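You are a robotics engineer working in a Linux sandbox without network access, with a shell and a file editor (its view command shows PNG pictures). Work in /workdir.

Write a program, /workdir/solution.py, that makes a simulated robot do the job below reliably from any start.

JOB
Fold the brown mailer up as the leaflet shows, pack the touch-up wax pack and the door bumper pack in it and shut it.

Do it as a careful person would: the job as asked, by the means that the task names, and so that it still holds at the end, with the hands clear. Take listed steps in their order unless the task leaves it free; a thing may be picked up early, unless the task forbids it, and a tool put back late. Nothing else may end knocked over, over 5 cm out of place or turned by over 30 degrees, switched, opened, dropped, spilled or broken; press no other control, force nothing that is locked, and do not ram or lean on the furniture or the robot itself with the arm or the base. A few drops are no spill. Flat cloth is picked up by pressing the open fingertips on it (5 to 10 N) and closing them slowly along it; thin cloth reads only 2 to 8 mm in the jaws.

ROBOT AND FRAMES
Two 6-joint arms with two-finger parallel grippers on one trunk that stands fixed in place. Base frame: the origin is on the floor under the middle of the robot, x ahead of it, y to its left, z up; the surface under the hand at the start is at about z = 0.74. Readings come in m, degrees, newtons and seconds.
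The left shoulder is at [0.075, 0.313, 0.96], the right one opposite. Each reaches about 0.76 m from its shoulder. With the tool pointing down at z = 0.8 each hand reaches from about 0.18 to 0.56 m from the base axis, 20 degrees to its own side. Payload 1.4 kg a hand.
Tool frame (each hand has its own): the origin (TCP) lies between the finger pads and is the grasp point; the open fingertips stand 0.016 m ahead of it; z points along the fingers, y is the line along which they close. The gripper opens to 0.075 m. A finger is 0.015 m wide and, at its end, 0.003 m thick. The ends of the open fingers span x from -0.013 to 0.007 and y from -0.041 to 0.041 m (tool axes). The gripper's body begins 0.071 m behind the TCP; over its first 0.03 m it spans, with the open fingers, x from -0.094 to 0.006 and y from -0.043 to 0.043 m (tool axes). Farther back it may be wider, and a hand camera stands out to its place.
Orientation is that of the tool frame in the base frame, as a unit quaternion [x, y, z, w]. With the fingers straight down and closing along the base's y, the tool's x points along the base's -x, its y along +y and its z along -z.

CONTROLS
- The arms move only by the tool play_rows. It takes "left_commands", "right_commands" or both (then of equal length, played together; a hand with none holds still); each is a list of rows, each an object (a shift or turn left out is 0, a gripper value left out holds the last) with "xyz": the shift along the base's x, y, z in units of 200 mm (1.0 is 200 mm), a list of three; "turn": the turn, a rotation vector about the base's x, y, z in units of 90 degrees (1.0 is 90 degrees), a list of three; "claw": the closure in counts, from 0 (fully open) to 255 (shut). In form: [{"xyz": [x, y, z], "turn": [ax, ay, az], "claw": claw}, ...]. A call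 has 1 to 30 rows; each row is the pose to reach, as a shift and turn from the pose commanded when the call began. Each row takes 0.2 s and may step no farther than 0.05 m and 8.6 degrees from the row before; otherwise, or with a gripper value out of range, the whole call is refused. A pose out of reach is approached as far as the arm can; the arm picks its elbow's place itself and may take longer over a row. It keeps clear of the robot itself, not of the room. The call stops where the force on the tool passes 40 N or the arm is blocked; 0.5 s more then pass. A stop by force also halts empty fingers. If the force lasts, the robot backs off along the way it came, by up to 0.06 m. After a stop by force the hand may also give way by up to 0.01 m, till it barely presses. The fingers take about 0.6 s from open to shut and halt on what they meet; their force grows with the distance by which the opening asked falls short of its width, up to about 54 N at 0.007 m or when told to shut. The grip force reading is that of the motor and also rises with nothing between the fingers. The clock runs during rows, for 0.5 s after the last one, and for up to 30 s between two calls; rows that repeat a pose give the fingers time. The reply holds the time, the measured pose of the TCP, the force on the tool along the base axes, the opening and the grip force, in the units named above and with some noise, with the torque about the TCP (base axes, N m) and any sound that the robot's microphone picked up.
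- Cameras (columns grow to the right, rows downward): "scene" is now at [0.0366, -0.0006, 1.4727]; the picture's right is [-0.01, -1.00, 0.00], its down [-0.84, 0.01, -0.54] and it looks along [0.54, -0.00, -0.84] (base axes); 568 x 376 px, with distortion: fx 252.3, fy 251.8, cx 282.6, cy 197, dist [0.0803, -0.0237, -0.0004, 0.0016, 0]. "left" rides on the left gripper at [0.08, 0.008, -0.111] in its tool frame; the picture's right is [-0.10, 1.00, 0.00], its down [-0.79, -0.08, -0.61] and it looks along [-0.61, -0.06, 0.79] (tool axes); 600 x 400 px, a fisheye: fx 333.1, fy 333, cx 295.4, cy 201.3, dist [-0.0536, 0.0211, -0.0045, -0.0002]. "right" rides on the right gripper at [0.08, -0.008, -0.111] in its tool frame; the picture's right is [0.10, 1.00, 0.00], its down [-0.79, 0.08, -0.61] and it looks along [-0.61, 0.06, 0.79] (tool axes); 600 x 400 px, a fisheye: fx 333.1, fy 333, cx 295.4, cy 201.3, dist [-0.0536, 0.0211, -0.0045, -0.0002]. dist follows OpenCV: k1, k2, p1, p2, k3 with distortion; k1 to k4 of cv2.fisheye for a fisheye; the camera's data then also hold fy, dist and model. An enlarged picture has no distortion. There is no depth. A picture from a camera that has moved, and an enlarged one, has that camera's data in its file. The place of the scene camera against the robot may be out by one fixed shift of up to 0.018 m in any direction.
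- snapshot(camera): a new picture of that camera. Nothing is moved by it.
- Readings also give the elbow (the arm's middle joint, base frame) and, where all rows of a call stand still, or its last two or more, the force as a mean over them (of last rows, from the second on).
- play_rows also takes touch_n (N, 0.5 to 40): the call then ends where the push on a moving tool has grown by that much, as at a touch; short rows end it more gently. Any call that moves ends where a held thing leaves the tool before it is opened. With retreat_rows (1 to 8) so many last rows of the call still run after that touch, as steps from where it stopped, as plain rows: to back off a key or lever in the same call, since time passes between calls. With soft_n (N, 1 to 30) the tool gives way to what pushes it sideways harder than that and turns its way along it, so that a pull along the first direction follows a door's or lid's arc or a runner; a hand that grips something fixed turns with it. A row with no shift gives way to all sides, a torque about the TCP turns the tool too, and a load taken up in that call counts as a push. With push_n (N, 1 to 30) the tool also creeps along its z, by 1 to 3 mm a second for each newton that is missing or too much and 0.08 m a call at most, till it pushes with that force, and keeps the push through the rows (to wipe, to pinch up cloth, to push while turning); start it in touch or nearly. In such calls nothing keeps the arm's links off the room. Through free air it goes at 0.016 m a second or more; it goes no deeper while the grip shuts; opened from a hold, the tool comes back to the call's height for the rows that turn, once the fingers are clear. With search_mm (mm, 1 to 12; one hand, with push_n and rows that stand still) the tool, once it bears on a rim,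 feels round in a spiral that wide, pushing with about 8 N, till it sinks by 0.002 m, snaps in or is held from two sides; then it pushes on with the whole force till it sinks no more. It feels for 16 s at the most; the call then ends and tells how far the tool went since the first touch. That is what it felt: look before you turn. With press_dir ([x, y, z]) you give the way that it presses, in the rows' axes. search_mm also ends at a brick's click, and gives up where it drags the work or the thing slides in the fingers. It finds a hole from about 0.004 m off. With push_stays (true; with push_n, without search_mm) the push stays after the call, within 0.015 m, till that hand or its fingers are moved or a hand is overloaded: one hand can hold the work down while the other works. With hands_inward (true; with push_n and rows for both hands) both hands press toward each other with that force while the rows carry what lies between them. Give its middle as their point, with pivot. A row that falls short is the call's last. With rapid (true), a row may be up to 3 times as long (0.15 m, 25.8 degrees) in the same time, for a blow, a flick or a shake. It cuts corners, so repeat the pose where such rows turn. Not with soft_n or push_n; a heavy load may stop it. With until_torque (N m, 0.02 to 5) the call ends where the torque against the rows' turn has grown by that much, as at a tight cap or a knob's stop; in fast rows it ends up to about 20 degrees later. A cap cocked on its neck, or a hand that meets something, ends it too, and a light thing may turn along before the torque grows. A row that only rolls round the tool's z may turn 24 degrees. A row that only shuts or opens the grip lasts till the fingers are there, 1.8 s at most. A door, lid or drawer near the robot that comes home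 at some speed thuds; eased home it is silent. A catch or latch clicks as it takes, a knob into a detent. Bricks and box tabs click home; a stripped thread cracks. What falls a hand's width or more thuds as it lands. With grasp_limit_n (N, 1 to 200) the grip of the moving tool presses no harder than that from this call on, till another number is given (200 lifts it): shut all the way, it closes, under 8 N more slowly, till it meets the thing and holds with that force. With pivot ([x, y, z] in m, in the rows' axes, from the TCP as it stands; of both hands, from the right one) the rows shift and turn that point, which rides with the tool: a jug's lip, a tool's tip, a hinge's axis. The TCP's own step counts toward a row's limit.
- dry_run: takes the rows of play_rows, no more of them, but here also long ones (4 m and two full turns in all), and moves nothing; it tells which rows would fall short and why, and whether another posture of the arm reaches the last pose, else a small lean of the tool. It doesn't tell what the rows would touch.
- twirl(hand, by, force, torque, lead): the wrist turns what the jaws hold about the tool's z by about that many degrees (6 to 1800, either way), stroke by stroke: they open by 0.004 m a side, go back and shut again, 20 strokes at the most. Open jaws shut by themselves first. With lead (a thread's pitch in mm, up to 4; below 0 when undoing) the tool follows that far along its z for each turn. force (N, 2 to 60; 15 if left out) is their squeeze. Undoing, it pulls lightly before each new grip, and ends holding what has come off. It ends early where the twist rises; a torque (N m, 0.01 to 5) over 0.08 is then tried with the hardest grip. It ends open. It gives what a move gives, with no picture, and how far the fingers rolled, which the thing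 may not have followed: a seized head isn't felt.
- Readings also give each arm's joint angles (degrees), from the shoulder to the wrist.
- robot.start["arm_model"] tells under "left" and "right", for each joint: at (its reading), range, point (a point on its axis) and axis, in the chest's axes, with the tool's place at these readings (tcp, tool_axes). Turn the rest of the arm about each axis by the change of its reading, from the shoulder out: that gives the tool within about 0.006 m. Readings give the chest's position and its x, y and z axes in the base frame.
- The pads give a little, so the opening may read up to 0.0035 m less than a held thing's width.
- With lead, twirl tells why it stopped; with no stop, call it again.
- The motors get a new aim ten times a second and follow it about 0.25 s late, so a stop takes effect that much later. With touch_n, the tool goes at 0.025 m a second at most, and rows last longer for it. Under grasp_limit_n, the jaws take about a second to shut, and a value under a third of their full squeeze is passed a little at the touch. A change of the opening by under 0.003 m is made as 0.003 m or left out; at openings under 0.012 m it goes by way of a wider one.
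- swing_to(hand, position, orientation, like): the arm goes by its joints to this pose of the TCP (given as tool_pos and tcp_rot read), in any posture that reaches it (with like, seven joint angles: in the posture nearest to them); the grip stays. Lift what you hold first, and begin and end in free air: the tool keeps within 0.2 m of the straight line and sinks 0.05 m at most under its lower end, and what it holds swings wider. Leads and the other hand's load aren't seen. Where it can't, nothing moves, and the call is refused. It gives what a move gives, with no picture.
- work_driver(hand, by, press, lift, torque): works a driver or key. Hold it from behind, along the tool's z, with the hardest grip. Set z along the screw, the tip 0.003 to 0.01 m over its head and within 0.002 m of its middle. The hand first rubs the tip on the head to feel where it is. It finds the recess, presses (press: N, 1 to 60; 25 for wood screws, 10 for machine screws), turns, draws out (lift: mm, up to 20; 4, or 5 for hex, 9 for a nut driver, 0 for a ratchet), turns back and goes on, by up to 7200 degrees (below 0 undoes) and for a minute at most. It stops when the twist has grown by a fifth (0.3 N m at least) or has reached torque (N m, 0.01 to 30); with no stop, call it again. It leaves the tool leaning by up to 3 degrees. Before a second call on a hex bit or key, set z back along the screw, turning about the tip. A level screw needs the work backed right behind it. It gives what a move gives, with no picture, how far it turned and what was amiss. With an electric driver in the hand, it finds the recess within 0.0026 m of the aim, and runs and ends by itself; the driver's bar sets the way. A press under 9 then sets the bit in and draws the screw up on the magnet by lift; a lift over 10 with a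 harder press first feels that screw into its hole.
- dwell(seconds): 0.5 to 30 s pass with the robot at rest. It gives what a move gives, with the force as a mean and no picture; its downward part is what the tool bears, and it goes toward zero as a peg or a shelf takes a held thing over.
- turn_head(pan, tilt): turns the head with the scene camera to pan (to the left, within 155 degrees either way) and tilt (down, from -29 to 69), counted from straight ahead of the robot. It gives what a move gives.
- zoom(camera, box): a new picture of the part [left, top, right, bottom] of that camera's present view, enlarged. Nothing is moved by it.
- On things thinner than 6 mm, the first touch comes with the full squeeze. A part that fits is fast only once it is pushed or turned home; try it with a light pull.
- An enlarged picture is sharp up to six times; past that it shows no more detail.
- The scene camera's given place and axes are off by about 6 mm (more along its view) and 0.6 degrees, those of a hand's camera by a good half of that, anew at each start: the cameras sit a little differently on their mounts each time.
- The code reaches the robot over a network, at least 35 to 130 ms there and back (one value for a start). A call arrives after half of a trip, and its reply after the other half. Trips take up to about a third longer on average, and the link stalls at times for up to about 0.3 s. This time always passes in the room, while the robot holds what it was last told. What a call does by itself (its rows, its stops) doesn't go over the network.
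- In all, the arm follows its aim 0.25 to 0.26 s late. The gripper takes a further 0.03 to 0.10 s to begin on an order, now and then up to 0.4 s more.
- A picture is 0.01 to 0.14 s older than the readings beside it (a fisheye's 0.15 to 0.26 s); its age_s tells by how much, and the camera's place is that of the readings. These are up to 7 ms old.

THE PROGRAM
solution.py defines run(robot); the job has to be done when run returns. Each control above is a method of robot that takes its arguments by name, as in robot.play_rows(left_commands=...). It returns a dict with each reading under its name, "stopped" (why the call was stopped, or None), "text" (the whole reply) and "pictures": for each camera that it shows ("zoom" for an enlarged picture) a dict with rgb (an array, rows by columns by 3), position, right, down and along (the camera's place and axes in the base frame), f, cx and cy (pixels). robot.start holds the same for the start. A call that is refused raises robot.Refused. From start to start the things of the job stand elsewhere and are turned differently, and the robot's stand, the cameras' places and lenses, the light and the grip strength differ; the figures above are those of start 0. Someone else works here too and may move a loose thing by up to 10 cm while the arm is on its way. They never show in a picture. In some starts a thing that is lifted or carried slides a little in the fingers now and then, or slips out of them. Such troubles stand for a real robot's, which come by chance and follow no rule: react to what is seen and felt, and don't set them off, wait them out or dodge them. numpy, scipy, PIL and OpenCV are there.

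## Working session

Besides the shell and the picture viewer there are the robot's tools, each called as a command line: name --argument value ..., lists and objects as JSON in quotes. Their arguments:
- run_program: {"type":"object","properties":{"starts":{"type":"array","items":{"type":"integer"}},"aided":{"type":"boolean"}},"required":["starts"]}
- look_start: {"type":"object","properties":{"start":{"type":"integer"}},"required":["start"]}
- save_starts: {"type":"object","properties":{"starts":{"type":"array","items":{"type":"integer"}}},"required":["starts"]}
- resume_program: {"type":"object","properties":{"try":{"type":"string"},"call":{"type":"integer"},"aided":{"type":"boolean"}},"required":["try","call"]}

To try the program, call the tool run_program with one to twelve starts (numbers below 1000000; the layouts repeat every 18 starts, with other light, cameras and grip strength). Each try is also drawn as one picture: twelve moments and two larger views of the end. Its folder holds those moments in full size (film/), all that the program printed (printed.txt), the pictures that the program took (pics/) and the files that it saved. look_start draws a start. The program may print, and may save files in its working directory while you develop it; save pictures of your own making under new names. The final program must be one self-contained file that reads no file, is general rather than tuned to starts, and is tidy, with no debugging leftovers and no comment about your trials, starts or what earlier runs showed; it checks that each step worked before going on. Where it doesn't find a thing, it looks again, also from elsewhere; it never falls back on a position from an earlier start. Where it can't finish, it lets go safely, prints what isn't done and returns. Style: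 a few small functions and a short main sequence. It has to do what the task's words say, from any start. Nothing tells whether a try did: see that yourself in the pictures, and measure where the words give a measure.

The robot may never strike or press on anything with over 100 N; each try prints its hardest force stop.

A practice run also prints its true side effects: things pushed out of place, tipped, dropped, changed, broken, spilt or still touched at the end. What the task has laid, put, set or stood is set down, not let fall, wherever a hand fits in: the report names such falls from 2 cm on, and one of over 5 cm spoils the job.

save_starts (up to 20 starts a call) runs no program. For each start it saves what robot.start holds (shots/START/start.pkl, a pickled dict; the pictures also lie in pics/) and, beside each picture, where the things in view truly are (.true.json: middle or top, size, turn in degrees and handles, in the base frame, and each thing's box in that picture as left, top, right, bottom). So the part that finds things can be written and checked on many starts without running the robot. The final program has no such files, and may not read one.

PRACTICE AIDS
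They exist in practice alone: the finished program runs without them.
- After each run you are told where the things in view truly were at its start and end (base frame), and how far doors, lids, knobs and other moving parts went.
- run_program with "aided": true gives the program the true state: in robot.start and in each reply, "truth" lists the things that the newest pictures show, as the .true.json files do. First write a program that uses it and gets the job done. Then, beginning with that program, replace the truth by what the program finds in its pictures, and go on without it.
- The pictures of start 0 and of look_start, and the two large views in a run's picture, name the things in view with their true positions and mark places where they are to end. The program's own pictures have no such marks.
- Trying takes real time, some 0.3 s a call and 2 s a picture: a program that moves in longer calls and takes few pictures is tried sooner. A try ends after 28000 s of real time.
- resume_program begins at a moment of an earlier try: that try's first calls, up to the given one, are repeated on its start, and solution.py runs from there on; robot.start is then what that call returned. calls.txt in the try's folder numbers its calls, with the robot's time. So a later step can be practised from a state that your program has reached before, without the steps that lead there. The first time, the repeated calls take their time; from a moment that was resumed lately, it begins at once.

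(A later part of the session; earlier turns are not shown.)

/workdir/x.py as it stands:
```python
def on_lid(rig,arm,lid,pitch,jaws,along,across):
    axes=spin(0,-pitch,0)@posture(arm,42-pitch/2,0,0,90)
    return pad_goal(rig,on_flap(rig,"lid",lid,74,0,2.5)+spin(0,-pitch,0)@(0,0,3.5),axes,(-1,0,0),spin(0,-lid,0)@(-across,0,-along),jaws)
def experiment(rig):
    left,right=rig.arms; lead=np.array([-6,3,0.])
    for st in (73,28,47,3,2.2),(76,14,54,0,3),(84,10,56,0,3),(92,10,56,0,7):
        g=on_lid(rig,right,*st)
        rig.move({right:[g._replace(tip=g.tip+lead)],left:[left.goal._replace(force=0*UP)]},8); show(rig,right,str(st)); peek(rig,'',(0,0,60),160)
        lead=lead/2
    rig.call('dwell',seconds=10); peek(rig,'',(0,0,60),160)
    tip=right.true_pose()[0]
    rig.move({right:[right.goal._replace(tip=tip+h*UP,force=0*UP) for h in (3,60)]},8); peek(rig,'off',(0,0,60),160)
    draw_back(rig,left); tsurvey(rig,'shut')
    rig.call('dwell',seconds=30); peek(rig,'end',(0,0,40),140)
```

```bash
cd /workdir; cat t_q.py fake.py sv.py; ls runs | tail -30
```

```text
from fake import *
import core
for n in 'save','tsurvey','tlog': setattr(core,n,lambda *a,**k:None)
core.go=lambda rig,arm,tag,*g,pace=6,**k:(rig.move({arm:list(g)},pace))
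exec(open('x.py').read(),core.__dict__)
core.step=lambda rig,tag,f,*a,**k:(f(rig,*a,**k),park(rig))
import sys
test(core.experiment,tuck_flap=46,front_wall=89,back_wall=89,xs=eval(sys.argv[1]),yaws=eval(sys.argv[2]))
"""runs the steps on a kinematic stand-in and reports joint, stand and lead margins"""
import core, pickle, traceback, sys
from core import *
for n in 'show','log','peek','hpeek': setattr(core,n,lambda *a,**k:None)
ck=pickle.load(open('runs/034_start11/ck_cal.pkl','rb'))
class Fake(Rig):
    def __init__(s,**shape):
        s.arms=[]
        for st in ck['arms']:
            A=Arm.__new__(Arm); A.__dict__.update(st); A.goal=Goal(*st['goal']); A.command=Goal(*st['command']); A.offsets=np.zeros(6); s.arms.append(A)
        s.arms=s.left,s.right=tuple(s.arms); s.shape=shape; s.seen={}
    def call(s,name,**k): return dict(stopped=None,text='')
    def move(s,routes,pace=30,**o):
        paths=in_step({a:[a.goal,*r] for a,r in routes.items()},pace,min(5.5,pace/2))
        where='/'.join('%s:%d'%(f.name,f.lineno) for f in traceback.extract_stack()[:-1] if 'core' in f.filename)
        for a,p in paths.items():
            for g in p:
                c=a.lead(g); q=a.aim+a.torques(a.aim,g.force)[1]/STIFFNESS; a.joints=a.aim; a.width=g.jaws or 0
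                m=np.minimum(q-a.limits[:,0],a.limits[:,1]-q); m[2]=a.aim[2]-35; cam=c.tip+c.axes@(95,0,-131)
                bad={'j%d'%(m.argmin()+1):m.min()-6,'miss':1-np.linalg.norm(a.true_pose()[0]-g.tip),'lead':125-np.linalg.norm(c.tip-g.tip)}
                if 770<cam[2]<880: bad['stand']=cam[0]-175
                for k,v in bad.items():
                    if v<0: key=(where,a.side[0],k); s.seen[key]=min(s.seen.get(key,0),v)
        return dict(stopped=None,text='')
def test(f,*args,xs=(375,),yaws=(0,),**shape):
    for x in xs:
      for yaw in yaws:
        r=Fake(**{**dict(x=x,y=0,yaw=yaw),**{k.replace('_',' '):v for k,v in shape.items()}}); park(r)
        f(r,*[getattr(r,a) if a in('left','right') else a for a in args]); park(r)
        print(f.__name__,args,x,yaw,'; '.join('%s %s %s %.0f'%(*k,v) for k,v in r.seen.items()) or 'ok')
import glob,pickle,numpy as np,cv2,os
SHORT={'front wall':'F','back wall':'B','left front ear':'lfe','right front ear':'rfe','left back ear':'lbe','right back ear':'rbe','left outer wall':'lo','left wall top':'lt','left inner wall':'li','right outer wall':'ro','right wall top':'rt','right inner wall':'ri','lid':'L','left lid wing':'lw','right lid wing':'rw','tuck flap':'T'}
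def load(k): return pickle.load(open(glob.glob('runs/%s_*/sv_%s_*.pkl'%tuple(k.split(':')))[0],'rb'))
def sheet(ims,cols,w,fn='tmp/a.png'):
    h=int(w*ims[0].shape[0]/ims[0].shape[1]); ims=[cv2.resize(i,(w,h),interpolation=cv2.INTER_AREA) for i in ims]
    ims+=[0*ims[0]]*(-len(ims)%cols); cv2.imwrite(fn,np.vstack([np.hstack(ims[i:i+cols]) for i in range(0,len(ims),cols)])[...,::-1])
def fs(s): return '%.1f %.1f %.1f '%(s['x'],s['y'],s['yaw'])+' '.join('%s=%.0f'%(v,s[k]) for k,v in SHORT.items() if abs(s.get(k,0))>=1)
BOX=dict(F=89,B=89.5,lfe=90,rfe=90,lbe=86,rbe=86,lo=90,lt=80,li=100,ro=90,rt=77,ri=102)
FIX={'036:076':{},'036:105':dict(rw=32),'036:123':dict(B=78),'036:132':dict(B=78),'041:152':{},'044:161':{},'046:186':{},'047:222':dict(rbe=86),'047:258':dict(rbe=86,lbe=86),'048:286':dict(rbe=86,lbe=86),'057:322':dict(rbe=86),'057:351':dict(rbe=86),'058:391':dict(rbe=86),
 '059:431':BOX,'064:441':BOX,'067:465':BOX,'067:489':BOX,'069:503':dict(BOX,T=46),'070:513':dict(BOX,T=46),'071:544':dict(BOX,L=18,T=59),'077:537':dict(BOX,L=37,T=68),'077:549':dict(BOX,L=54,T=56),'078:547':dict(BOX,L=91,T=88),'072:540':dict(BOX,L=24,T=104),'076:571':dict(BOX,L=66,T=105)}
LONG={v:k for k,v in SHORT.items()}
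def case(k):
    from core import View,Camera
    d=load(k); v=View(d['picture']); v.camera=Camera(*d['camera']); s=dict(d['shape']); s.update({LONG[a]:b for a,b in FIX.get(k,{}).items()}); return v,s
def overlay(v,s,Z=3,size=(900,840)):
    from core import placed_marks,card_evidence,nearest_peaks,on_table,HIDDEN,FLUTES
    m=placed_marks(s,v.camera.origin); mid,ac,ev,wt=card_evidence(v,m,v.camera,8); o,w=nearest_peaks(ev,2.5)
    c=v.project(on_table(s,(0,0,80))); im=cv2.resize(v.picture['rgb'],None,fx=Z,fy=Z,interpolation=cv2.INTER_CUBIC)
    for p,h,kd,ww,t in zip(m.points,m.halves,m.kinds,w,wt):
        if t>.05:
            a,b=np.int32((v.project(np.array([p-.5*h,p+.5*h]))+.5)*Z); cv2.line(im,tuple(a),tuple(b),((0,255,255) if kd==FLUTES else (0,255,0)) if ww>.45*t else (255,0,0),2)
    return cv2.getRectSubPix(im,size,(float(c[0]*Z),float(c[1]*Z)))
049_start11
050_start11
051_start11
052_start11
053_start11
054_start11
055_start11
056_start11
057_start11
058_start11
059_start11
060_start11
061_start11
062_start11
063_start11
064_start11
065_start11
066_start11
067_start11
068_start11
069_start11
070_start11
071_start11
072_start11
073_start11
074_start11
075_start11
076_start11
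077_start11
078_start11
```

```bash
cd /workdir; cat t_s.py; grep -n "fit_pose" -A12 old/src_078/d_calib.py | head -40; cat runs/078_start11/printed.txt | head; ls runs/078_start11; grep -h TRUE runs/052_start11/log.txt | tail -4; grep -h TRUE runs/057_start11/log.txt | tail -12
```

```text
import os; os.environ['OMP_NUM_THREADS']=os.environ['OPENBLAS_NUM_THREADS']='1'
from sv import *
from core import *
import time,sys
from multiprocessing import Pool
cv2.setNumThreads(1)
W={'036:076':'','036:105':'B rw','036:123':'B','036:132':'','041:152':'F B','044:161':'','046:186':'F','047:222':'rbe rfe','047:258':'lbe lfe','048:286':'ro rt lfe','057:322':'F B','057:351':'lo lt','058:391':'','059:431':'','064:441':'','067:465':'lw','067:489':'rw','069:503':'T L','070:513':'','071:544':'L T','077:537':'L T','077:549':'L T','078:547':'L T','072:540':'L T','076:571':'L T'}
W.update({'036:105':'B','036:123':'B rw','048:286':'ro','057:351':'lo','069:503':'T','057:322':''}); W.update({k:'L' for k in W if W[k]=='L T'})
def one(k):
    v,s=case(k); out=[]; rng=np.random.default_rng(int(sys.argv[1])); worked=[LONG[a] for a in W[k].split()]
    s={**dict.fromkeys(PANELS,0),**s}; res=[]
    for rep in range(3):
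        slip=6 if worked else 15
        g={**s,'x':s['x']+rng.normal()*slip,'y':s['y']+rng.normal()*slip,'yaw':s['yaw']+rng.normal()*slip/3}
        for n,sp in loose_creases(s).items(): g[n]=s[n]+rng.normal()*sp*.8
        for n in worked: g[n]=s[n]+rng.normal()*4 if rep==0 else rng.uniform(0,90)
        t=time.time(); r=fit_shape(v,[g],slip,worked); dt=time.time()-t
        res.append('%4.1f %4.1f %4.1f '%tuple(r[n]-s[n] for n in('x','y','yaw'))+' '.join('%s%+.0f'%(SHORT[n],r.get(n,0)-s.get(n,0)) for n in SHORT if n in worked or abs(r.get(n,0)-s.get(n,0))>3.5)+' [%.0f]'%agreement(v,r)[0])
    bad=max(np.divide(*agreement(v,nearest_shape(v,{**s,'x':s['x']+a,'y':s['y']+b},6))) for a,b in((60,0),(0,60),(-60,20),(-40,-50),(0,-35)))
    return '%s %.2f/%.2f | '%(k,np.divide(*agreement(v,r)),bad)+' | '.join(res)
with Pool(2) as p: print('\n'.join(p.map(one,sys.argv[2:] or list(W))))
57:def fit_pose(view, shape, spread=(6, 6, 2)):
58-    """The shape with its place on the table fitted to the picture, and the share of its marks that show."""
59-    names = "x", "y", "yaw"
60-    model, values = shape_model(view, shape, names)
61-    fit = refine(view, model, search(view, model, values, np.array(spread), 50), spread)
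62-    return {**shape, **dict(zip(names, fit.values))}, fit.support.mean()
63-
64-
65-def finger_marks():
66-    """The outline of the open fingers as the hand's camera sees it, in tool axes from the fingertips."""
67-    rows = []
68-    for sign in 1, -1:
69-        outline = (FINGER + (0, OPEN / 2, -TIP)) * (1, sign, 1)
--
150:    rig.shape, support = fit_pose(view, guesses[0])
151-    return view, support
152-
153-
154-def calibrate(rig):
155-    park(rig)
156-    rig.call("turn_head", pan=0, tilt=62)
157-    view, support = find_blank(rig)
158-    shots, mounts = [], {}
159-    for arm in rig.arms:
160-        more, mounts[arm] = take_shots(rig, arm)
161-        shots += more
162-        park(rig, arm)
calls.txt
ck_shut.pkl
film
film.png
log.txt
pics
printed.txt
rec.pkl
solution.py
sv_547_shut.pkl
342  TRUE 426 16 4  F=84.7 B=82.8 lfe=81 rfe=90 lbe=84 rbe=90 ro=89.8 rt=69.6 ri=108.8 rw=30
344  TRUE 426 18 4  F=84.7 B=82.7 lfe=81 rfe=90 lbe=84 rbe=90 ro=90.2 rt=69.0 ri=111.0 rw=30
346  TRUE 426 18 4  F=84.7 B=82.7 lfe=81 rfe=90 lbe=84 rbe=90 ro=90.1 rt=69.1 ri=111.0 rw=30
349  TRUE 399 2 5 tilt 40 z 786.0 F=81.5 B=81.4 lfe=81 rfe=89 lbe=83 rbe=89 ro=86.3 rt=56.7 ri=77.5 rw=30
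351 lside TRUE 429 15 5  F=88 lfe=89 rfe=90 lo=46 lt=10 li=1 ro=90 rt=78 ri=101 rw=28
362 level TRUE 431 19 6  F=88 B=88 lfe=90 rfe=90 lbe=90 rbe=90 lo=90 lt=79 li=10 ro=90 rt=78 ri=102 rw=27
364  TRUE 431 19 6 tilt 1 z 743.0 F=88 B=88 lfe=89 rfe=90 lbe=89 rbe=90 lo=89 lt=98 li=63 ro=90 rt=78 ri=102 rw=27
368  TRUE 432 18 6 tilt 1 z 744.0 F=88 B=88 lfe=89 rfe=90 lbe=89 rbe=90 lo=89 lt=92 li=72 ro=90 rt=78 ri=102 rw=27
376  TRUE 432 18 6  F=88 B=88 lfe=90 rfe=90 lbe=90 rbe=90 lo=90 lt=84 li=81 ro=90 rt=78 ri=102 rw=27
382  TRUE 434 18 5  F=88 B=88 lfe=90 rfe=90 lbe=90 rbe=90 lo=90 lt=85 li=79 ro=90 rt=78 ri=102 rw=27
390  TRUE 434 18 5  F=88 B=88 lfe=90 rfe=90 lbe=90 rbe=90 lo=90 lt=84 li=80 ro=90 rt=78 ri=102 rw=27
394  TRUE 436 15 4  F=88 B=88 lfe=90 rfe=90 lbe=90 rbe=90 lo=90 lt=86 li=78 ro=90 rt=78 ri=102 rw=27
402  TRUE 436 15 4  F=88 B=88 lfe=90 rfe=90 lbe=90 rbe=90 lo=90 lt=86 li=78 ro=90 rt=78 ri=102 rw=27
405  TRUE 439 13 4  F=88 B=88 lfe=90 rfe=90 lbe=90 rbe=90 lo=90 lt=87 li=76 ro=90 rt=78 ri=102 rw=27
413  TRUE 439 13 4  F=88 B=88 lfe=90 rfe=90 lbe=90 rbe=90 lo=90 lt=84 li=81 ro=90 rt=78 ri=102 rw=27
421 lroll TRUE 463 36 9  F=88 B=88 lfe=89 rfe=90 lbe=85 lo=51 lt=54 li=47 ro=90 rt=77 rw=27
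```

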